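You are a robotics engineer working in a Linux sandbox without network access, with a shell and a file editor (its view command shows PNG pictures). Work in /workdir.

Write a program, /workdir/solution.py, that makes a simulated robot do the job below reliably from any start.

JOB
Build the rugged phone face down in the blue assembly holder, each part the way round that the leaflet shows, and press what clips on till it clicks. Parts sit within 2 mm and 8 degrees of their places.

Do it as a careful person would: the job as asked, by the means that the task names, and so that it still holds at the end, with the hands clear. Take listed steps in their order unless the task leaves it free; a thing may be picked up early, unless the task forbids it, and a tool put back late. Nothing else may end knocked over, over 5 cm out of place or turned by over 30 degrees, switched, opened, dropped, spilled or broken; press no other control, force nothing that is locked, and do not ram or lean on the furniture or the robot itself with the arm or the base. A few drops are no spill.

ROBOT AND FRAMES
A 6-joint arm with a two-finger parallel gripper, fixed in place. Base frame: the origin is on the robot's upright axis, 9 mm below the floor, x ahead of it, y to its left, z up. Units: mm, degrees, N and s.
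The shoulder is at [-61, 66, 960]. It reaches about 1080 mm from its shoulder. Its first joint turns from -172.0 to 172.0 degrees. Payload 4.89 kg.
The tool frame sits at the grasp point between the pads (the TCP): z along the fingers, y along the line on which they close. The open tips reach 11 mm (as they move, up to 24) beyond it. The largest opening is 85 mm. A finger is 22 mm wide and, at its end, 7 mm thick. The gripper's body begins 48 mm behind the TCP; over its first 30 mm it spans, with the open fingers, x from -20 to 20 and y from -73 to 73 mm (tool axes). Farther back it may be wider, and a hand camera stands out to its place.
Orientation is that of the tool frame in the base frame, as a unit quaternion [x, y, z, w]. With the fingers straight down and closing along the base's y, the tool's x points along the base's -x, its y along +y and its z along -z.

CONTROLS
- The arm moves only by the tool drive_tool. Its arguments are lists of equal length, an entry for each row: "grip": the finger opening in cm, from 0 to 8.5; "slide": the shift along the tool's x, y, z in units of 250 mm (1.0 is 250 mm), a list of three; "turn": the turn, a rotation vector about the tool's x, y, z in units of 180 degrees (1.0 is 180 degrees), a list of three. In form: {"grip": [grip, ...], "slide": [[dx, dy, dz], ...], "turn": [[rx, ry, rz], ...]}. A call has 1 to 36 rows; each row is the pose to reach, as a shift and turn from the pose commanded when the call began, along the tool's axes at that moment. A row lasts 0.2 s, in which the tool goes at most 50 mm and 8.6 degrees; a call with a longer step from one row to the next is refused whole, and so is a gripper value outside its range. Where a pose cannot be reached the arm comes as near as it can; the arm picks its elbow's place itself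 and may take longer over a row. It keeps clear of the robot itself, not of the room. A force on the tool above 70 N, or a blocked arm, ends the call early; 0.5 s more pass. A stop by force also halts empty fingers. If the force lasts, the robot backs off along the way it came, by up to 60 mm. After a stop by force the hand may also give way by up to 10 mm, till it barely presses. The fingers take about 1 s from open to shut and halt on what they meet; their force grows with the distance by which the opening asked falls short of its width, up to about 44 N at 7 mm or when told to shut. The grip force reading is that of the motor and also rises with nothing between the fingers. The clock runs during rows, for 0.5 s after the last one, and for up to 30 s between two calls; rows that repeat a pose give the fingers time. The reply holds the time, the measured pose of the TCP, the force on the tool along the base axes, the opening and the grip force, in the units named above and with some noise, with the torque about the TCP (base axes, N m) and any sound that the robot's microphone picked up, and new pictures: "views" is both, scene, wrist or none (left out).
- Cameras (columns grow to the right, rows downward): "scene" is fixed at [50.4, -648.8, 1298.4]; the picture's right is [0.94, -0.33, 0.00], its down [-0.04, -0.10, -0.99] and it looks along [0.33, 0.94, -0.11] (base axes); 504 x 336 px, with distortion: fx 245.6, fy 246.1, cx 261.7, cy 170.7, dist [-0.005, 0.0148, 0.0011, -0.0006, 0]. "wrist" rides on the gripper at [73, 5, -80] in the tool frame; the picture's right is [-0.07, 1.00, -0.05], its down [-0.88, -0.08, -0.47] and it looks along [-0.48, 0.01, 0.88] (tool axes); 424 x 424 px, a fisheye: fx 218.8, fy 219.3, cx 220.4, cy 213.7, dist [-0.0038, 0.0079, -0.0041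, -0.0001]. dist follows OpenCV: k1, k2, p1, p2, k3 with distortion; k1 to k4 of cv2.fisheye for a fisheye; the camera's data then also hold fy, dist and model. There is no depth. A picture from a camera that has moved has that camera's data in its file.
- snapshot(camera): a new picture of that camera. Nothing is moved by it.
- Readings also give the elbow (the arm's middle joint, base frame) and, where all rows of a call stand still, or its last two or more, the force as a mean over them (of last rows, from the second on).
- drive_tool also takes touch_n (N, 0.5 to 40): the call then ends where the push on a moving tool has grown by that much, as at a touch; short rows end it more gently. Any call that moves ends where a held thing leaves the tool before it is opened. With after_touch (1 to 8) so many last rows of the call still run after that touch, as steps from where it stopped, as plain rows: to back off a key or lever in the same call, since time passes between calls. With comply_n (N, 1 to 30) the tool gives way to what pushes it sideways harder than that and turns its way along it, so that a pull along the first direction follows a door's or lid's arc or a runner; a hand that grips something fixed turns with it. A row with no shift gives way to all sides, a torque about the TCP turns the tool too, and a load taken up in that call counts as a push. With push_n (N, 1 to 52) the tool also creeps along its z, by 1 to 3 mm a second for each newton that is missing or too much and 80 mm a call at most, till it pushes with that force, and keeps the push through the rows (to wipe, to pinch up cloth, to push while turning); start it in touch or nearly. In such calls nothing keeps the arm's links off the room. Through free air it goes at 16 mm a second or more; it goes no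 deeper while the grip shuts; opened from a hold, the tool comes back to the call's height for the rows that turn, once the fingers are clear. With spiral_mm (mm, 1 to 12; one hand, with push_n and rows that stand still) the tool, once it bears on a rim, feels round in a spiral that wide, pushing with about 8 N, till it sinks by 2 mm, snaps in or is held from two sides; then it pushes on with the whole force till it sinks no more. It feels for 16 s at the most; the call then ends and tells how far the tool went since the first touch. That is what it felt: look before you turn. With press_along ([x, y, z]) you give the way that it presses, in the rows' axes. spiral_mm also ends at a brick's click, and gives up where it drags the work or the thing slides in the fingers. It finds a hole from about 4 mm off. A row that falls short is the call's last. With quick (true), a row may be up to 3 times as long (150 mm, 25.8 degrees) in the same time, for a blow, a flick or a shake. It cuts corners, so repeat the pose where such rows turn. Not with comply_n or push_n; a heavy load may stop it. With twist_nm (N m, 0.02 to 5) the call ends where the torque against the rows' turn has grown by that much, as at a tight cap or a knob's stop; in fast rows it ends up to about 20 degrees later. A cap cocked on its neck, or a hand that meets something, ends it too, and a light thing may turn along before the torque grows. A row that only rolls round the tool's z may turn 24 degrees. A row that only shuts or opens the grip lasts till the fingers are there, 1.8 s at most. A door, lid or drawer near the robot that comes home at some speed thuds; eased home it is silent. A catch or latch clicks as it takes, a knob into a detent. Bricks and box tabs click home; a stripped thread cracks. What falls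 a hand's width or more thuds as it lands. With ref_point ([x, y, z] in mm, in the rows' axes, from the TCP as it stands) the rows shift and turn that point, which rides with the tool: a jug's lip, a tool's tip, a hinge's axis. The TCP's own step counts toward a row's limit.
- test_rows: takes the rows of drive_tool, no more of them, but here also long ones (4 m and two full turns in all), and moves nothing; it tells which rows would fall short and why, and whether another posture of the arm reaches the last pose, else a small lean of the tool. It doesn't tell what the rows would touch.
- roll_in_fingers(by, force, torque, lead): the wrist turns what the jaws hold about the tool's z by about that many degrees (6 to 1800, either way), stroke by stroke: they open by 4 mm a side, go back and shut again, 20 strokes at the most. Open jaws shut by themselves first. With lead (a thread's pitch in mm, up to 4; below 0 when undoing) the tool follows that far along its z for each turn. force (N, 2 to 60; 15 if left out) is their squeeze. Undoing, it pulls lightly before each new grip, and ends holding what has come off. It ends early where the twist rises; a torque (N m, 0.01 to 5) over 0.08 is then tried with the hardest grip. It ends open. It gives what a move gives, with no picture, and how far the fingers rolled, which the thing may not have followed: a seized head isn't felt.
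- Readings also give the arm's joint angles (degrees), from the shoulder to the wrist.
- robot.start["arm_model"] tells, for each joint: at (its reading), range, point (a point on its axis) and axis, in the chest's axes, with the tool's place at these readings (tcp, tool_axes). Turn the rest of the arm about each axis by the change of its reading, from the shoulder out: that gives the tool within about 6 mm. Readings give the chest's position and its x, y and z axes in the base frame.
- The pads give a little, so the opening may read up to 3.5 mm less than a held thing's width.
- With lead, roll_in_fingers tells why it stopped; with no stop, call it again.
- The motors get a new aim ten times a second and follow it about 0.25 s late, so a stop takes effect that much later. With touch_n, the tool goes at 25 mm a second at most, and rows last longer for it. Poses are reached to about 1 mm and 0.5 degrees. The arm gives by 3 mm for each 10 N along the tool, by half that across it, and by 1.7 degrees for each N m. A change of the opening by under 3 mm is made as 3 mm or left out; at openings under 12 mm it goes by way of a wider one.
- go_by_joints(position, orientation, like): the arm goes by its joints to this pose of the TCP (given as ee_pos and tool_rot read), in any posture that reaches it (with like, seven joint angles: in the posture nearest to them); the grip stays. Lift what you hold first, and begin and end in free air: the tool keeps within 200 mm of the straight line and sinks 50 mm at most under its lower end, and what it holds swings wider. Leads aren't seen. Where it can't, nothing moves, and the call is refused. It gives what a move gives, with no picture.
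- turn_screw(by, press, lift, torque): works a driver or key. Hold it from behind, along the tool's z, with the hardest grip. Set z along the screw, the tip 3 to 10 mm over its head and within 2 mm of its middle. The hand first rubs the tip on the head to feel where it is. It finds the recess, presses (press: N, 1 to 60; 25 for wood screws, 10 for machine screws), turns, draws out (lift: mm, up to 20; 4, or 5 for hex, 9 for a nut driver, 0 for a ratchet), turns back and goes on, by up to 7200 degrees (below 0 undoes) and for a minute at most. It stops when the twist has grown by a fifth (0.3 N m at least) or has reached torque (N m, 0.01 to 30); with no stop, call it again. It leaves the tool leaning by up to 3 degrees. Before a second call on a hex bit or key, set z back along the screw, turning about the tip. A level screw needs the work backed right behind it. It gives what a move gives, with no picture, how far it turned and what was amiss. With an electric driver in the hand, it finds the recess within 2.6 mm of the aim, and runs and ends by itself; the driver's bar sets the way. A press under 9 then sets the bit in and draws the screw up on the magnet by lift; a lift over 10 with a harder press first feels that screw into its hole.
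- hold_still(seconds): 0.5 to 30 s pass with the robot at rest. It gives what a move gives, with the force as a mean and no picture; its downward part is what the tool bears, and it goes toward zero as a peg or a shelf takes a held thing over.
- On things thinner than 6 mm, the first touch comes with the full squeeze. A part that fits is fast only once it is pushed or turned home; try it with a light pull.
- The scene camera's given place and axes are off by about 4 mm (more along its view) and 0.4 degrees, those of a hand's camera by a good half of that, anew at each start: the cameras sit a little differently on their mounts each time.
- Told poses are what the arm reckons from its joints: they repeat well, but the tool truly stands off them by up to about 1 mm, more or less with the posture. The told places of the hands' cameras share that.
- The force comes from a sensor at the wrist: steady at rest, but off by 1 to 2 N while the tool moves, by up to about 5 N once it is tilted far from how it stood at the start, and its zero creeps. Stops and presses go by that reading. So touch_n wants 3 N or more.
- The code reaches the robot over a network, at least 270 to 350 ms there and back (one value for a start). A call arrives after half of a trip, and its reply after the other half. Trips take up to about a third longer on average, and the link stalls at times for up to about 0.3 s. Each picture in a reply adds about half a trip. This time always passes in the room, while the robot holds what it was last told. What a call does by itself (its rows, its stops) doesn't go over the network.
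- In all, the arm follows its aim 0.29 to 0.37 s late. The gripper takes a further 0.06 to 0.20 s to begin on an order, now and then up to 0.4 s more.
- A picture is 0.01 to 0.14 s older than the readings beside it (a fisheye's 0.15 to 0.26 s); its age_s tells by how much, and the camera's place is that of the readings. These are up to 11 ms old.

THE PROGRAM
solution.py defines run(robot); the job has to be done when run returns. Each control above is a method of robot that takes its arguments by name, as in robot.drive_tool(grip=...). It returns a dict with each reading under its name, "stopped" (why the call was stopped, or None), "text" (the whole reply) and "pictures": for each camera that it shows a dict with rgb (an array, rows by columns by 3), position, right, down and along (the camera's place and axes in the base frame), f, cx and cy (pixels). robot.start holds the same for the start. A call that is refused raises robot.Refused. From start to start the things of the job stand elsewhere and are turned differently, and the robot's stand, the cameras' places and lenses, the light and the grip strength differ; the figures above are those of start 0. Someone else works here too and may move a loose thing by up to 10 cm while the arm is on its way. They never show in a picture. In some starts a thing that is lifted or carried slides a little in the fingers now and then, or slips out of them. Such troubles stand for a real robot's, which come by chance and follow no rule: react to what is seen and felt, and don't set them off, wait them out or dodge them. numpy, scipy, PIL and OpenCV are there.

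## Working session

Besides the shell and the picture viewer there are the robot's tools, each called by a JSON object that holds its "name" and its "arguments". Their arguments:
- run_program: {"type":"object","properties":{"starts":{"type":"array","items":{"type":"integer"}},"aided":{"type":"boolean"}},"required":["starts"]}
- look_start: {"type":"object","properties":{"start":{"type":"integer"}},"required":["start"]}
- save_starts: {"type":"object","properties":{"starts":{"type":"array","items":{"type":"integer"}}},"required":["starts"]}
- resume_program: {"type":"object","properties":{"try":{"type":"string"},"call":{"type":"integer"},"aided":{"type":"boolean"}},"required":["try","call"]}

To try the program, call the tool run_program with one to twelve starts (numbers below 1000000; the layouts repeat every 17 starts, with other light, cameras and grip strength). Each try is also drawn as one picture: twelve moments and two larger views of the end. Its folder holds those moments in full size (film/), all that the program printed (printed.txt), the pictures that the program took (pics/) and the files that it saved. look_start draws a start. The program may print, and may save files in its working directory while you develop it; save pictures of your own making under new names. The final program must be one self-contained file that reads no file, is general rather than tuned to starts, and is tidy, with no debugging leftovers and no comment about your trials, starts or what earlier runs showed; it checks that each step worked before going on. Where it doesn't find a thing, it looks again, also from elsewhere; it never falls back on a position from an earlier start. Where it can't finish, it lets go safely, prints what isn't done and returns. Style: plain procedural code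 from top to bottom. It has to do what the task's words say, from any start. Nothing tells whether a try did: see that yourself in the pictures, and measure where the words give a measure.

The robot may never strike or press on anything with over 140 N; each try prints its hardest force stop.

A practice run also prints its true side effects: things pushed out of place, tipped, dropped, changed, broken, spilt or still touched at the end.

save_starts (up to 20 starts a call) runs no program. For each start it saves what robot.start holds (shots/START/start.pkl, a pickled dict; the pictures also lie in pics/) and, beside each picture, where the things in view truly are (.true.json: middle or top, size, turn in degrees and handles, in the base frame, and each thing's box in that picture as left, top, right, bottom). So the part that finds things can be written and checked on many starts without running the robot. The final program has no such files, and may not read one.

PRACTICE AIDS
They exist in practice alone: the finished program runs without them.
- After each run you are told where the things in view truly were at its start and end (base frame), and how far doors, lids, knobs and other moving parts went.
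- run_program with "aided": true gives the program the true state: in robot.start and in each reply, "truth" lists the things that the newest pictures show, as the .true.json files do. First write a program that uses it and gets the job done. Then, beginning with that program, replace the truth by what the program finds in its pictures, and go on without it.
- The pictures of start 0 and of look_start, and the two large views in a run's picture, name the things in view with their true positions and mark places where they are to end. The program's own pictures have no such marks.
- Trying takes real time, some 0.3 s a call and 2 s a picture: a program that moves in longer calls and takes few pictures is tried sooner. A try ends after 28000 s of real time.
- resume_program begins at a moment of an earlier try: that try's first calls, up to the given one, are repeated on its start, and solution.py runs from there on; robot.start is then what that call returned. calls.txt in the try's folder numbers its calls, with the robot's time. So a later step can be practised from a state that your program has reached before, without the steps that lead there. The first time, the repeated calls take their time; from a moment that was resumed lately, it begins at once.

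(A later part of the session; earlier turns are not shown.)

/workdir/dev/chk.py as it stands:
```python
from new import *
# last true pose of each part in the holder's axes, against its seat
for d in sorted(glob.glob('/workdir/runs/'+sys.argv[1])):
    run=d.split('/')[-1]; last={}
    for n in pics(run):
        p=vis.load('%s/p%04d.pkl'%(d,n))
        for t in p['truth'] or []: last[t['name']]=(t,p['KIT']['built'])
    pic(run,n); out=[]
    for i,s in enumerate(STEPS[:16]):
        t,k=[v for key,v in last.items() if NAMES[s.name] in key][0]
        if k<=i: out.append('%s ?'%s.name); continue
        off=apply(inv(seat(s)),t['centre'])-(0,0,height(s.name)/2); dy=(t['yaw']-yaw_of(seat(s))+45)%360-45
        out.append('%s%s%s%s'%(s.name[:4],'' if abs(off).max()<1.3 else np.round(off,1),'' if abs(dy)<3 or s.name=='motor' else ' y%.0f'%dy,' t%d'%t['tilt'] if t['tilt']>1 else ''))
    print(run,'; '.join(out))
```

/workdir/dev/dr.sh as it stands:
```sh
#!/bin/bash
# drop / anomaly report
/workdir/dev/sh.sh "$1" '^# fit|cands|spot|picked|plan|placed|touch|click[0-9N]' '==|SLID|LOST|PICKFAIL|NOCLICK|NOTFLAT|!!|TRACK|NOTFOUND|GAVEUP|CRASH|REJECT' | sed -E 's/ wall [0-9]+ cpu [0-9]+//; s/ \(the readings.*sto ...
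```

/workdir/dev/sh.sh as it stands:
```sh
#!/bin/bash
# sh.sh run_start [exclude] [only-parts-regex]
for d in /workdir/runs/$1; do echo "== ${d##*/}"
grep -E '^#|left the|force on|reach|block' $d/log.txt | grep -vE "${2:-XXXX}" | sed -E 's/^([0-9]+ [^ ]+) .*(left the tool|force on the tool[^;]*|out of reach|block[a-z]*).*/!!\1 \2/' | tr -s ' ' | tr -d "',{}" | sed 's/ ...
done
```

{"name": "run_program", "arguments": {"starts": [212,213,214,215,216,217,218,219,220,221,222,223], "aided": true}}

```text
start 212: the program ran to its end; ended at 1799 s after 844 calls; force stops 0; side effects: none; picture: runs/046_start212/film.png
truly, at the start (base frame, mm): touch screen module middle [675.0, 523.0, 750.0], turned -91.0 degrees; logic board middle [808.0, 524.0, 749.0], turned -95.0 degrees; ringer speaker middle [666.0, -75.0, 750.0], turned 70.0 degrees; green port board middle [722.0, 76.0, 750.0], turned 26.0 degrees; rugged phone battery middle [811.0, 436.0, 751.0], turned -91.0 degrees; metal mid frame middle [675.0, 437.0, 750.0], turned -91.0 degrees; orange link strip middle [810.0, 350.0, 750.0], turned -91.0 degrees; orange back shell middle [674.0, 351.0, 753.0], turned -91.0 degrees; black lens guard middle [676.0, 20.0, 750.0], turned -131.0 degrees
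truly, at the end (base frame, mm): orange back shell middle [766.0, 212.0, 759.0], turned -95.0 degrees; black lens guard middle [806.0, 215.0, 764.0], turned -95.0 degrees; black rubber bumper middle [713.0, 236.0, 765.0], turned 99.0 degrees; black rubber bumper middle [709.0, 197.0, 765.0], turned -133.0 degrees; black rubber bumper middle [823.0, 227.0, 765.0], turned -135.0 degrees; black rubber bumper middle [820.0, 187.0, 765.0], turned -102.0 degrees; leaflet middle [987.0, 98.0, 862.0], turned -93.0 degrees; module board middle [695.0, 4.0, 741.0], turned -131.0 degrees; phone parts board middle [729.0, 436.0, 745.0], turned -91.0 degrees; square microscope column middle [654.0, -192.0, 763.0], turned -95.0 degrees
The phone is built.

start 213: the program ran to its end; ended at 1500 s after 775 calls; force stops 0; side effects: none; picture: runs/046_start213/film.png
truly, at the start (base frame, mm): touch screen module middle [710.0, 601.0, 752.0], turned -91.0 degrees; logic board middle [839.0, 600.0, 752.0], turned 71.0 degrees; green port board middle [691.0, 196.0, 753.0], turned 80.0 degrees; rugged phone battery middle [836.0, 517.0, 753.0], turned -91.0 degrees; metal mid frame middle [709.0, 519.0, 753.0], turned -91.0 degrees; orange link strip middle [835.0, 437.0, 753.0], turned -91.0 degrees; orange back shell middle [707.0, 438.0, 755.0], turned -91.0 degrees; black lens guard middle [699.0, 129.0, 753.0], turned -81.0 degrees; module board middle [727.0, 134.0, 744.0], turned -81.0 degrees
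truly, at the end (base frame, mm): orange back shell middle [771.0, 329.0, 761.0], turned -96.0 degrees; black lens guard middle [808.0, 331.0, 766.0], turned 84.0 degrees; black rubber bumper middle [721.0, 353.0, 766.0], turned 99.0 degrees; black rubber bumper middle [825.0, 342.0, 766.0], turned -86.0 degrees; black rubber bumper middle [717.0, 316.0, 766.0], turned -88.0 degrees; black rubber bumper middle [821.0, 305.0, 766.0], turned -69.0 degrees; module board middle [728.0, 133.0, 744.0], turned -81.0 degrees; leaflet middle [1074.0, 326.0, 873.0], turned -83.0 degrees; phone parts board middle [760.0, 519.0, 747.0], turned -91.0 degrees; square microscope column middle [651.0, -76.0, 765.0], turned -96.0 degrees
The phone is built.

start 214: the program ran to its end; ended at 1541 s after 749 calls; force stops 0; side effects: none; picture: runs/046_start214/film.png
truly, at the start (base frame, mm): touch screen module middle [761.0, 503.0, 755.0], turned -102.0 degrees; logic board middle [893.0, 469.0, 755.0], turned 84.0 degrees; green port board middle [707.0, 9.0, 757.0], turned 126.0 degrees; rugged phone battery middle [875.0, 391.0, 756.0], turned -102.0 degrees; metal mid frame middle [743.0, 419.0, 756.0], turned -102.0 degrees; orange link strip middle [858.0, 310.0, 756.0], turned -102.0 degrees; orange back shell middle [726.0, 336.0, 758.0], turned -102.0 degrees
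truly, at the end (base frame, mm): metal mid frame middle [788.0, 159.0, 757.0], turned -96.0 degrees; orange back shell middle [788.0, 159.0, 764.0], turned -97.0 degrees; black lens guard middle [827.0, 161.0, 770.0], turned 84.0 degrees; black rubber bumper middle [736.0, 184.0, 770.0], turned 105.0 degrees; black rubber bumper middle [845.0, 172.0, 770.0], turned -52.0 degrees; black rubber bumper middle [731.0, 145.0, 770.0], turned -52.0 degrees; black rubber bumper middle [841.0, 133.0, 770.0], turned -89.0 degrees; leaflet middle [1063.0, 179.0, 880.0], turned -94.0 degrees; module board middle [756.0, -57.0, 747.0], turned -76.0 degrees; phone parts board middle [796.0, 408.0, 750.0], turned -102.0 degrees; square microscope column middle [665.0, -242.0, 768.0], turned -97.0 degrees
The phone is built.

start 215: the program ran to its end; ended at 1538 s after 758 calls; force stops 0; side effects: none; picture: runs/046_start215/film.png
truly, at the start (base frame, mm): touch screen module middle [624.0, 725.0, 745.0], turned -92.0 degrees; logic board middle [751.0, 721.0, 744.0], turned 100.0 degrees; ringer speaker middle [700.0, 113.0, 746.0], turned -92.0 degrees; rugged phone battery middle [751.0, 640.0, 746.0], turned -92.0 degrees; metal mid frame middle [622.0, 643.0, 745.0], turned -92.0 degrees; orange link strip middle [749.0, 560.0, 745.0], turned -92.0 degrees; orange back shell middle [620.0, 561.0, 748.0], turned -92.0 degrees; black lens guard middle [653.0, 193.0, 745.0], turned -92.0 degrees
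truly, at the end (base frame, mm): metal mid frame middle [696.0, 380.0, 746.0], turned -91.0 degrees; orange back shell middle [696.0, 380.0, 753.0], turned -91.0 degrees; black lens guard middle [733.0, 386.0, 758.0], turned -91.0 degrees; black rubber bumper middle [748.0, 361.0, 759.0], turned 69.0 degrees; black rubber bumper middle [749.0, 398.0, 759.0], turned -95.0 degrees; black rubber bumper middle [643.0, 400.0, 759.0], turned -84.0 degrees; black rubber bumper middle [643.0, 362.0, 759.0], turned 106.0 degrees; leaflet middle [943.0, 421.0, 874.0], turned -94.0 degrees; module board middle [678.0, 192.0, 737.0], turned -92.0 degrees; phone parts board middle [674.0, 642.0, 740.0], turned -92.0 degrees; square microscope column middle [615.0, -31.0, 758.0], turned -91.0 degrees
The phone is built.

start 216: the program ran to its end; ended at 1629 s after 774 calls; force stops 0; side effects: none; picture: runs/046_start216/film.png
truly, at the start (base frame, mm): touch screen module middle [623.0, 615.0, 752.0], turned -85.0 degrees; logic board middle [755.0, 629.0, 751.0], turned -88.0 degrees; ringer speaker middle [734.0, 73.0, 753.0], turned 122.0 degrees; rugged phone battery middle [765.0, 540.0, 753.0], turned -85.0 degrees; metal mid frame middle [630.0, 530.0, 752.0], turned -85.0 degrees; orange back shell middle [650.0, 437.0, 755.0], turned -87.0 degrees; black lens guard middle [650.0, 121.0, 752.0], turned -68.0 degrees
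truly, at the end (base frame, mm): metal mid frame middle [720.0, 331.0, 754.0], turned -84.0 degrees; orange back shell middle [720.0, 331.0, 761.0], turned -84.0 degrees; black lens guard middle [758.0, 342.0, 766.0], turned 96.0 degrees; black rubber bumper middle [667.0, 305.0, 767.0], turned 117.0 degrees; black rubber bumper middle [777.0, 317.0, 767.0], turned -62.0 degrees; black rubber bumper middle [663.0, 344.0, 767.0], turned -62.0 degrees; black rubber bumper middle [773.0, 356.0, 767.0], turned 119.0 degrees; leaflet middle [969.0, 473.0, 873.0], turned -80.0 degrees; module board middle [675.0, 132.0, 743.0], turned -68.0 degrees; phone parts board middle [684.0, 534.0, 747.0], turned -85.0 degrees; square microscope column middle [686.0, -89.0, 764.0], turned -84.0 degrees
The phone is built.

start 217: the program ran to its end; ended at 1543 s after 738 calls; force stops 0; side effects: none; picture: runs/046_start217/film.png
truly, at the start (base frame, mm): touch screen module middle [604.0, 673.0, 753.0], turned -71.0 degrees; logic board middle [723.0, 712.0, 753.0], turned -88.0 degrees; ringer speaker middle [785.0, 99.0, 755.0], turned -72.0 degrees; green port board middle [714.0, 230.0, 755.0], turned 103.0 degrees; rugged phone battery middle [752.0, 638.0, 754.0], turned -71.0 degrees; metal mid frame middle [630.0, 596.0, 754.0], turned -71.0 degrees; orange link strip middle [778.0, 562.0, 754.0], turned -71.0 degrees; orange back shell middle [657.0, 519.0, 756.0], turned -71.0 degrees; black lens guard middle [727.0, 157.0, 755.0], turned -80.0 degrees; module board middle [751.0, 161.0, 746.0], turned -80.0 degrees; square microscope column middle [729.0, -27.0, 766.0], turned -84.0 degrees
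truly, at the end (base frame, mm): metal mid frame middle [760.0, 394.0, 755.0], turned -84.0 degrees; orange back shell middle [760.0, 394.0, 762.0], turned -84.0 degrees; black lens guard middle [796.0, 404.0, 767.0], turned 96.0 degrees; black rubber bumper middle [814.0, 381.0, 767.0], turned -97.0 degrees; black rubber bumper middle [709.0, 370.0, 767.0], turned -75.0 degrees; black rubber bumper middle [705.0, 407.0, 767.0], turned -74.0 degrees; black rubber bumper middle [810.0, 418.0, 767.0], turned 108.0 degrees; leaflet middle [1037.0, 296.0, 870.0], turned -99.0 degrees; module board middle [751.0, 161.0, 746.0], turned -80.0 degrees; phone parts board middle [679.0, 613.0, 749.0], turned -71.0 degrees; square microscope column middle [729.0, -27.0, 766.0], turned -84.0 degrees
The phone is built.

start 218: the program ran to its end; ended at 1414 s after 711 calls; force stops 0; side effects: none; picture: runs/046_start218/film.png
truly, at the start (base frame, mm): touch screen module middle [524.0, 653.0, 755.0], turned -90.0 degrees; logic board middle [652.0, 656.0, 755.0], turned -87.0 degrees; ringer speaker middle [590.0, 103.0, 757.0], turned 93.0 degrees; green port board middle [541.0, 239.0, 757.0], turned 64.0 degrees; rugged phone battery middle [651.0, 573.0, 756.0], turned -90.0 degrees; metal mid frame middle [524.0, 572.0, 756.0], turned -90.0 degrees; copper shield can middle [640.0, 147.0, 757.0], turned -91.0 degrees; orange link strip middle [652.0, 495.0, 756.0], turned -90.0 degrees; orange back shell middle [525.0, 492.0, 758.0], turned -90.0 degrees; black lens guard middle [535.0, 172.0, 757.0], turned -91.0 degrees; square microscope column middle [570.0, -43.0, 766.0], turned -85.0 degrees; black column foot middle [508.0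, -160.0, 765.0], turned -85.0 degrees; stand parts board middle [628.0, -111.0, 748.0], turned -85.0 degrees; white focus mount middle [630.0, -148.0, 773.0], turned -85.0 degrees; module board middle [562.0, 172.0, 748.0], turned -91.0 degrees; stereo microscope head middle [746.0, -129.0, 798.0], turned -85.0 degrees
truly, at the end (base frame, mm): orange back shell middle [602.0, 382.0, 764.0], turned -85.0 degrees; black lens guard middle [637.0, 391.0, 769.0], turned -84.0 degrees; black rubber bumper middle [552.0, 358.0, 769.0], turned 95.0 degrees; black rubber bumper middle [651.0, 405.0, 769.0], turned -83.0 degrees; black rubber bumper middle [548.0, 395.0, 769.0], turned -87.0 degrees; black rubber bumper middle [655.0, 368.0, 769.0], turned 99.0 degrees; leaflet middle [870.0, 482.0, 876.0], turned -82.0 degrees; module board middle [562.0, 172.0, 748.0], turned -91.0 degrees; phone parts board middle [575.0, 573.0, 750.0], turned -90.0 degrees; square microscope column middle [570.0, -43.0, 766.0], turned -85.0 degrees
The phone is built.

start 219: the program ran to its end; ended at 1607 s after 768 calls; force stops 0; side effects: none; picture: runs/046_start219/film.png
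truly, at the start (base frame, mm): touch screen module middle [556.0, 650.0, 762.0], turned -66.0 degrees; logic board middle [674.0, 706.0, 762.0], turned -84.0 degrees; ringer speaker middle [764.0, 88.0, 763.0], turned 119.0 degrees; green port board middle [697.0, 228.0, 763.0], turned 78.0 degrees; rugged phone battery middle [707.0, 629.0, 763.0], turned -66.0 degrees; metal mid frame middle [590.0, 576.0, 763.0], turned -66.0 degrees; copper shield can middle [803.0, 140.0, 763.0], turned -83.0 degrees; orange link strip middle [740.0, 557.0, 763.0], turned -66.0 degrees; orange back shell middle [624.0, 502.0, 765.0], turned -66.0 degrees; black lens guard middle [702.0, 152.0, 763.0], turned -83.0 degrees
truly, at the end (base frame, mm): orange back shell middle [687.0, 347.0, 771.0], turned -85.0 degrees; black lens guard middle [723.0, 356.0, 776.0], turned 95.0 degrees; black rubber bumper middle [741.0, 333.0, 776.0], turned -81.0 degrees; black rubber bumper middle [633.0, 361.0, 776.0], turned -73.0 degrees; black rubber bumper middle [737.0, 370.0, 776.0], turned -79.0 degrees; black rubber bumper middle [636.0, 324.0, 776.0], turned 114.0 degrees; leaflet middle [945.0, 416.0, 871.0], turned -89.0 degrees; module board middle [728.0, 155.0, 754.0], turned -84.0 degrees; phone parts board middle [637.0, 597.0, 757.0], turned -66.0 degrees; square microscope column middle [644.0, -72.0, 775.0], turned -86.0 degrees
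The phone is built.

start 220: the program ran to its end; ended at 1522 s after 732 calls; force stops 0; side effects: none; picture: runs/046_start220/film.png
truly, at the start (base frame, mm): touch screen module middle [539.0, 732.0, 763.0], turned -85.0 degrees; ringer speaker middle [731.0, 119.0, 764.0], turned -71.0 degrees; green port board middle [632.0, 253.0, 764.0], turned -71.0 degrees; rugged phone battery middle [675.0, 651.0, 764.0], turned -87.0 degrees; metal mid frame middle [544.0, 645.0, 763.0], turned -87.0 degrees; large camera middle [727.0, 286.0, 764.0], turned -56.0 degrees; orange link strip middle [679.0, 570.0, 763.0], turned -87.0 degrees; orange back shell middle [548.0, 561.0, 766.0], turned -87.0 degrees; black lens guard middle [657.0, 178.0, 763.0], turned -71.0 degrees; square microscope column middle [620.0, -7.0, 774.0], turned -88.0 degrees; black column foot middle [549.0, -122.0, 773.0], turned -88.0 degrees; white focus mount middle [675.0, -118.0, 781.0], turned -88.0 degrees; stand parts board middle [675.0, -80.0, 756.0], turned -88.0 degrees; stereo microscope head middle [795.0, -106.0, 807.0], turned -88.0 degrees; module board middle [681.0, 186.0, 755.0], turned -71.0 degrees; microscope base middle [694.0, -289.0, 757.0], turned -89.0 degrees
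truly, at the end (base frame, mm): orange back shell middle [679.0, 413.0, 771.0], turned -89.0 degrees; black lens guard middle [717.0, 420.0, 777.0], turned 91.0 degrees; black rubber bumper middle [732.0, 433.0, 777.0], turned 110.0 degrees; black rubber bumper middle [626.0, 392.0, 777.0], turned 108.0 degrees; black rubber bumper middle [625.0, 431.0, 777.0], turned 104.0 degrees; black rubber bumper middle [733.0, 395.0, 777.0], turned 110.0 degrees; leaflet middle [973.0, 361.0, 889.0], turned -88.0 degrees; module board middle [681.0, 186.0, 755.0], turned -71.0 degrees; phone parts board middle [597.0, 647.0, 758.0], turned -87.0 degrees; square microscope column middle [620.0, -7.0, 774.0], turned -88.0 degrees
The phone is built.

start 221: the program ran to its end; ended at 2037 s after 830 calls; force stops 0; side effects: none; picture: runs/046_start221/film.png
truly, at the start (base frame, mm): touch screen module middle [572.0, 721.0, 764.0], turned -89.0 degrees; logic board middle [712.0, 726.0, 763.0], turned -69.0 degrees; ringer speaker middle [691.0, 108.0, 765.0], turned 88.0 degrees; green port board middle [647.0, 253.0, 765.0], turned 106.0 degrees; rugged phone battery middle [710.0, 636.0, 765.0], turned -89.0 degrees; metal mid frame middle [573.0, 634.0, 764.0], turned -89.0 degrees; copper shield can middle [745.0, 157.0, 764.0], turned -90.0 degrees; orange link strip middle [711.0, 551.0, 764.0], turned -89.0 degrees; orange back shell middle [574.0, 547.0, 767.0], turned -89.0 degrees; black lens guard middle [645.0, 182.0, 764.0], turned -90.0 degrees
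truly, at the end (base frame, mm): touch screen module middle [674.0, 379.0, 761.0], turned -86.0 degrees; logic board middle [705.0, 382.0, 767.0], turned -86.0 degrees; red selfie camera middle [729.0, 399.0, 769.0], turned -86.0 degrees; ear speaker middle [729.0, 383.0, 769.0], turned -86.0 degrees; ringer speaker middle [624.0, 363.0, 769.0], turned 94.0 degrees; green port board middle [622.0, 388.0, 769.0], turned -86.0 degrees; rugged phone battery middle [659.0, 379.0, 769.0], turned -86.0 degrees; metal mid frame middle [674.0, 379.0, 765.0], turned -86.0 degrees; large camera middle [711.0, 398.0, 771.0], turned 94.0 degrees; blue wide camera middle [713.0, 382.0, 771.0], turned 95.0 degrees; copper shield can middle [709.0, 366.0, 770.0], turned -86.0 degrees; white card reader middle [695.0, 397.0, 770.0], turned 94.0 degrees; orange link strip middle [661.0, 388.0, 771.0], turned -99.0 degrees; orange back shell middle [574.0, 547.0, 767.0], turned -89.0 degrees; black lens guard middle [645.0, 182.0, 764.0], turned -90.0 degrees; phone parts board middle [628.0, 635.0, 759.0], turned -89.0 degrees
Not built in: link, shell, guard, bumper, bumper, bumper, bumper

start 222: the program ran to its end; ended at 1570 s after 778 calls; force stops 0; side effects: none; picture: runs/046_start222/film.png
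truly, at the start (base frame, mm): touch screen module middle [614.0, 736.0, 752.0], turned -78.0 degrees; logic board middle [747.0, 765.0, 752.0], turned 86.0 degrees; ringer speaker middle [788.0, 156.0, 754.0], turned -82.0 degrees; green port board middle [716.0, 307.0, 754.0], turned -82.0 degrees; rugged phone battery middle [763.0, 679.0, 753.0], turned -78.0 degrees; metal mid frame middle [631.0, 652.0, 753.0], turned -78.0 degrees; copper shield can middle [833.0, 215.0, 754.0], turned 87.0 degrees; orange link strip middle [780.0, 596.0, 753.0], turned -78.0 degrees; orange back shell middle [648.0, 569.0, 755.0], turned -78.0 degrees; black lens guard middle [728.0, 228.0, 754.0], turned -82.0 degrees; module board middle [752.0, 231.0, 744.0], turned -82.0 degrees; square microscope column middle [700.0, 25.0, 762.0], turned -85.0 degrees; black column foot middle [638.0, -90.0, 762.0], turned -85.0 degrees; stand parts board middle [757.0, -43.0, 745.0], turned -85.0 degrees
truly, at the end (base frame, mm): orange back shell middle [732.0, 450.0, 761.0], turned -85.0 degrees; black lens guard middle [770.0, 460.0, 767.0], turned 95.0 degrees; black rubber bumper middle [675.0, 464.0, 767.0], turned -143.0 degrees; black rubber bumper middle [679.0, 425.0, 767.0], turned 100.0 degrees; black rubber bumper middle [785.0, 474.0, 767.0], turned -62.0 degrees; black rubber bumper middle [788.0, 435.0, 767.0], turned -75.0 degrees; leaflet middle [1018.0, 469.0, 874.0], turned -98.0 degrees; module board middle [752.0, 231.0, 744.0], turned -82.0 degrees; phone parts board middle [684.0, 663.0, 747.0], turned -78.0 degrees; square microscope column middle [700.0, 25.0, 762.0], turned -85.0 degrees
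The phone is built.

start 223: the program ran to its end; ended at 1458 s after 719 calls; force stops 0; side effects: none; picture: runs/046_start223/film.png
truly, at the start (base frame, mm): touch screen module middle [741.0, 563.0, 759.0], turned 86.0 degrees; logic board middle [876.0, 549.0, 759.0], turned -91.0 degrees; ringer speaker middle [847.0, -41.0, 761.0], turned 100.0 degrees; green port board middle [799.0, 108.0, 761.0], turned -113.0 degrees; rugged phone battery middle [864.0, 466.0, 760.0], turned -95.0 degrees; metal mid frame middle [732.0, 479.0, 760.0], turned -95.0 degrees; copper shield can middle [901.0, 6.0, 761.0], turned -91.0 degrees; orange link strip middle [856.0, 385.0, 760.0], turned -95.0 degrees; orange back shell middle [719.0, 388.0, 762.0], turned 83.0 degrees; black lens guard middle [801.0, 32.0, 761.0], turned -91.0 degrees; square microscope column middle [741.0, -173.0, 770.0], turned -95.0 degrees; module board middle [826.0, 32.0, 752.0], turned -91.0 degrees; black column foot middle [657.0, -278.0, 769.0], turned -95.0 degrees; stand parts board middle [786.0, -252.0, 752.0], turned -95.0 degrees
truly, at the end (base frame, mm): metal mid frame middle [850.0, 237.0, 761.0], turned -95.0 degrees; orange back shell middle [850.0, 237.0, 768.0], turned -95.0 degrees; black lens guard middle [888.0, 240.0, 774.0], turned 85.0 degrees; black rubber bumper middle [902.0, 213.0, 774.0], turned 78.0 degrees; black rubber bumper middle [794.0, 222.0, 774.0], turned -97.0 degrees; black rubber bumper middle [905.0, 252.0, 774.0], turned -96.0 degrees; black rubber bumper middle [797.0, 261.0, 774.0], turned 84.0 degrees; leaflet middle [1141.0, 217.0, 875.0], turned -102.0 degrees; module board middle [826.0, 32.0, 752.0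], turned -91.0 degrees; phone parts board middle [785.0, 474.0, 755.0], turned -95.0 degrees; square microscope column middle [741.0, -173.0, 770.0], turned -95.0 degrees
The phone is built.
```

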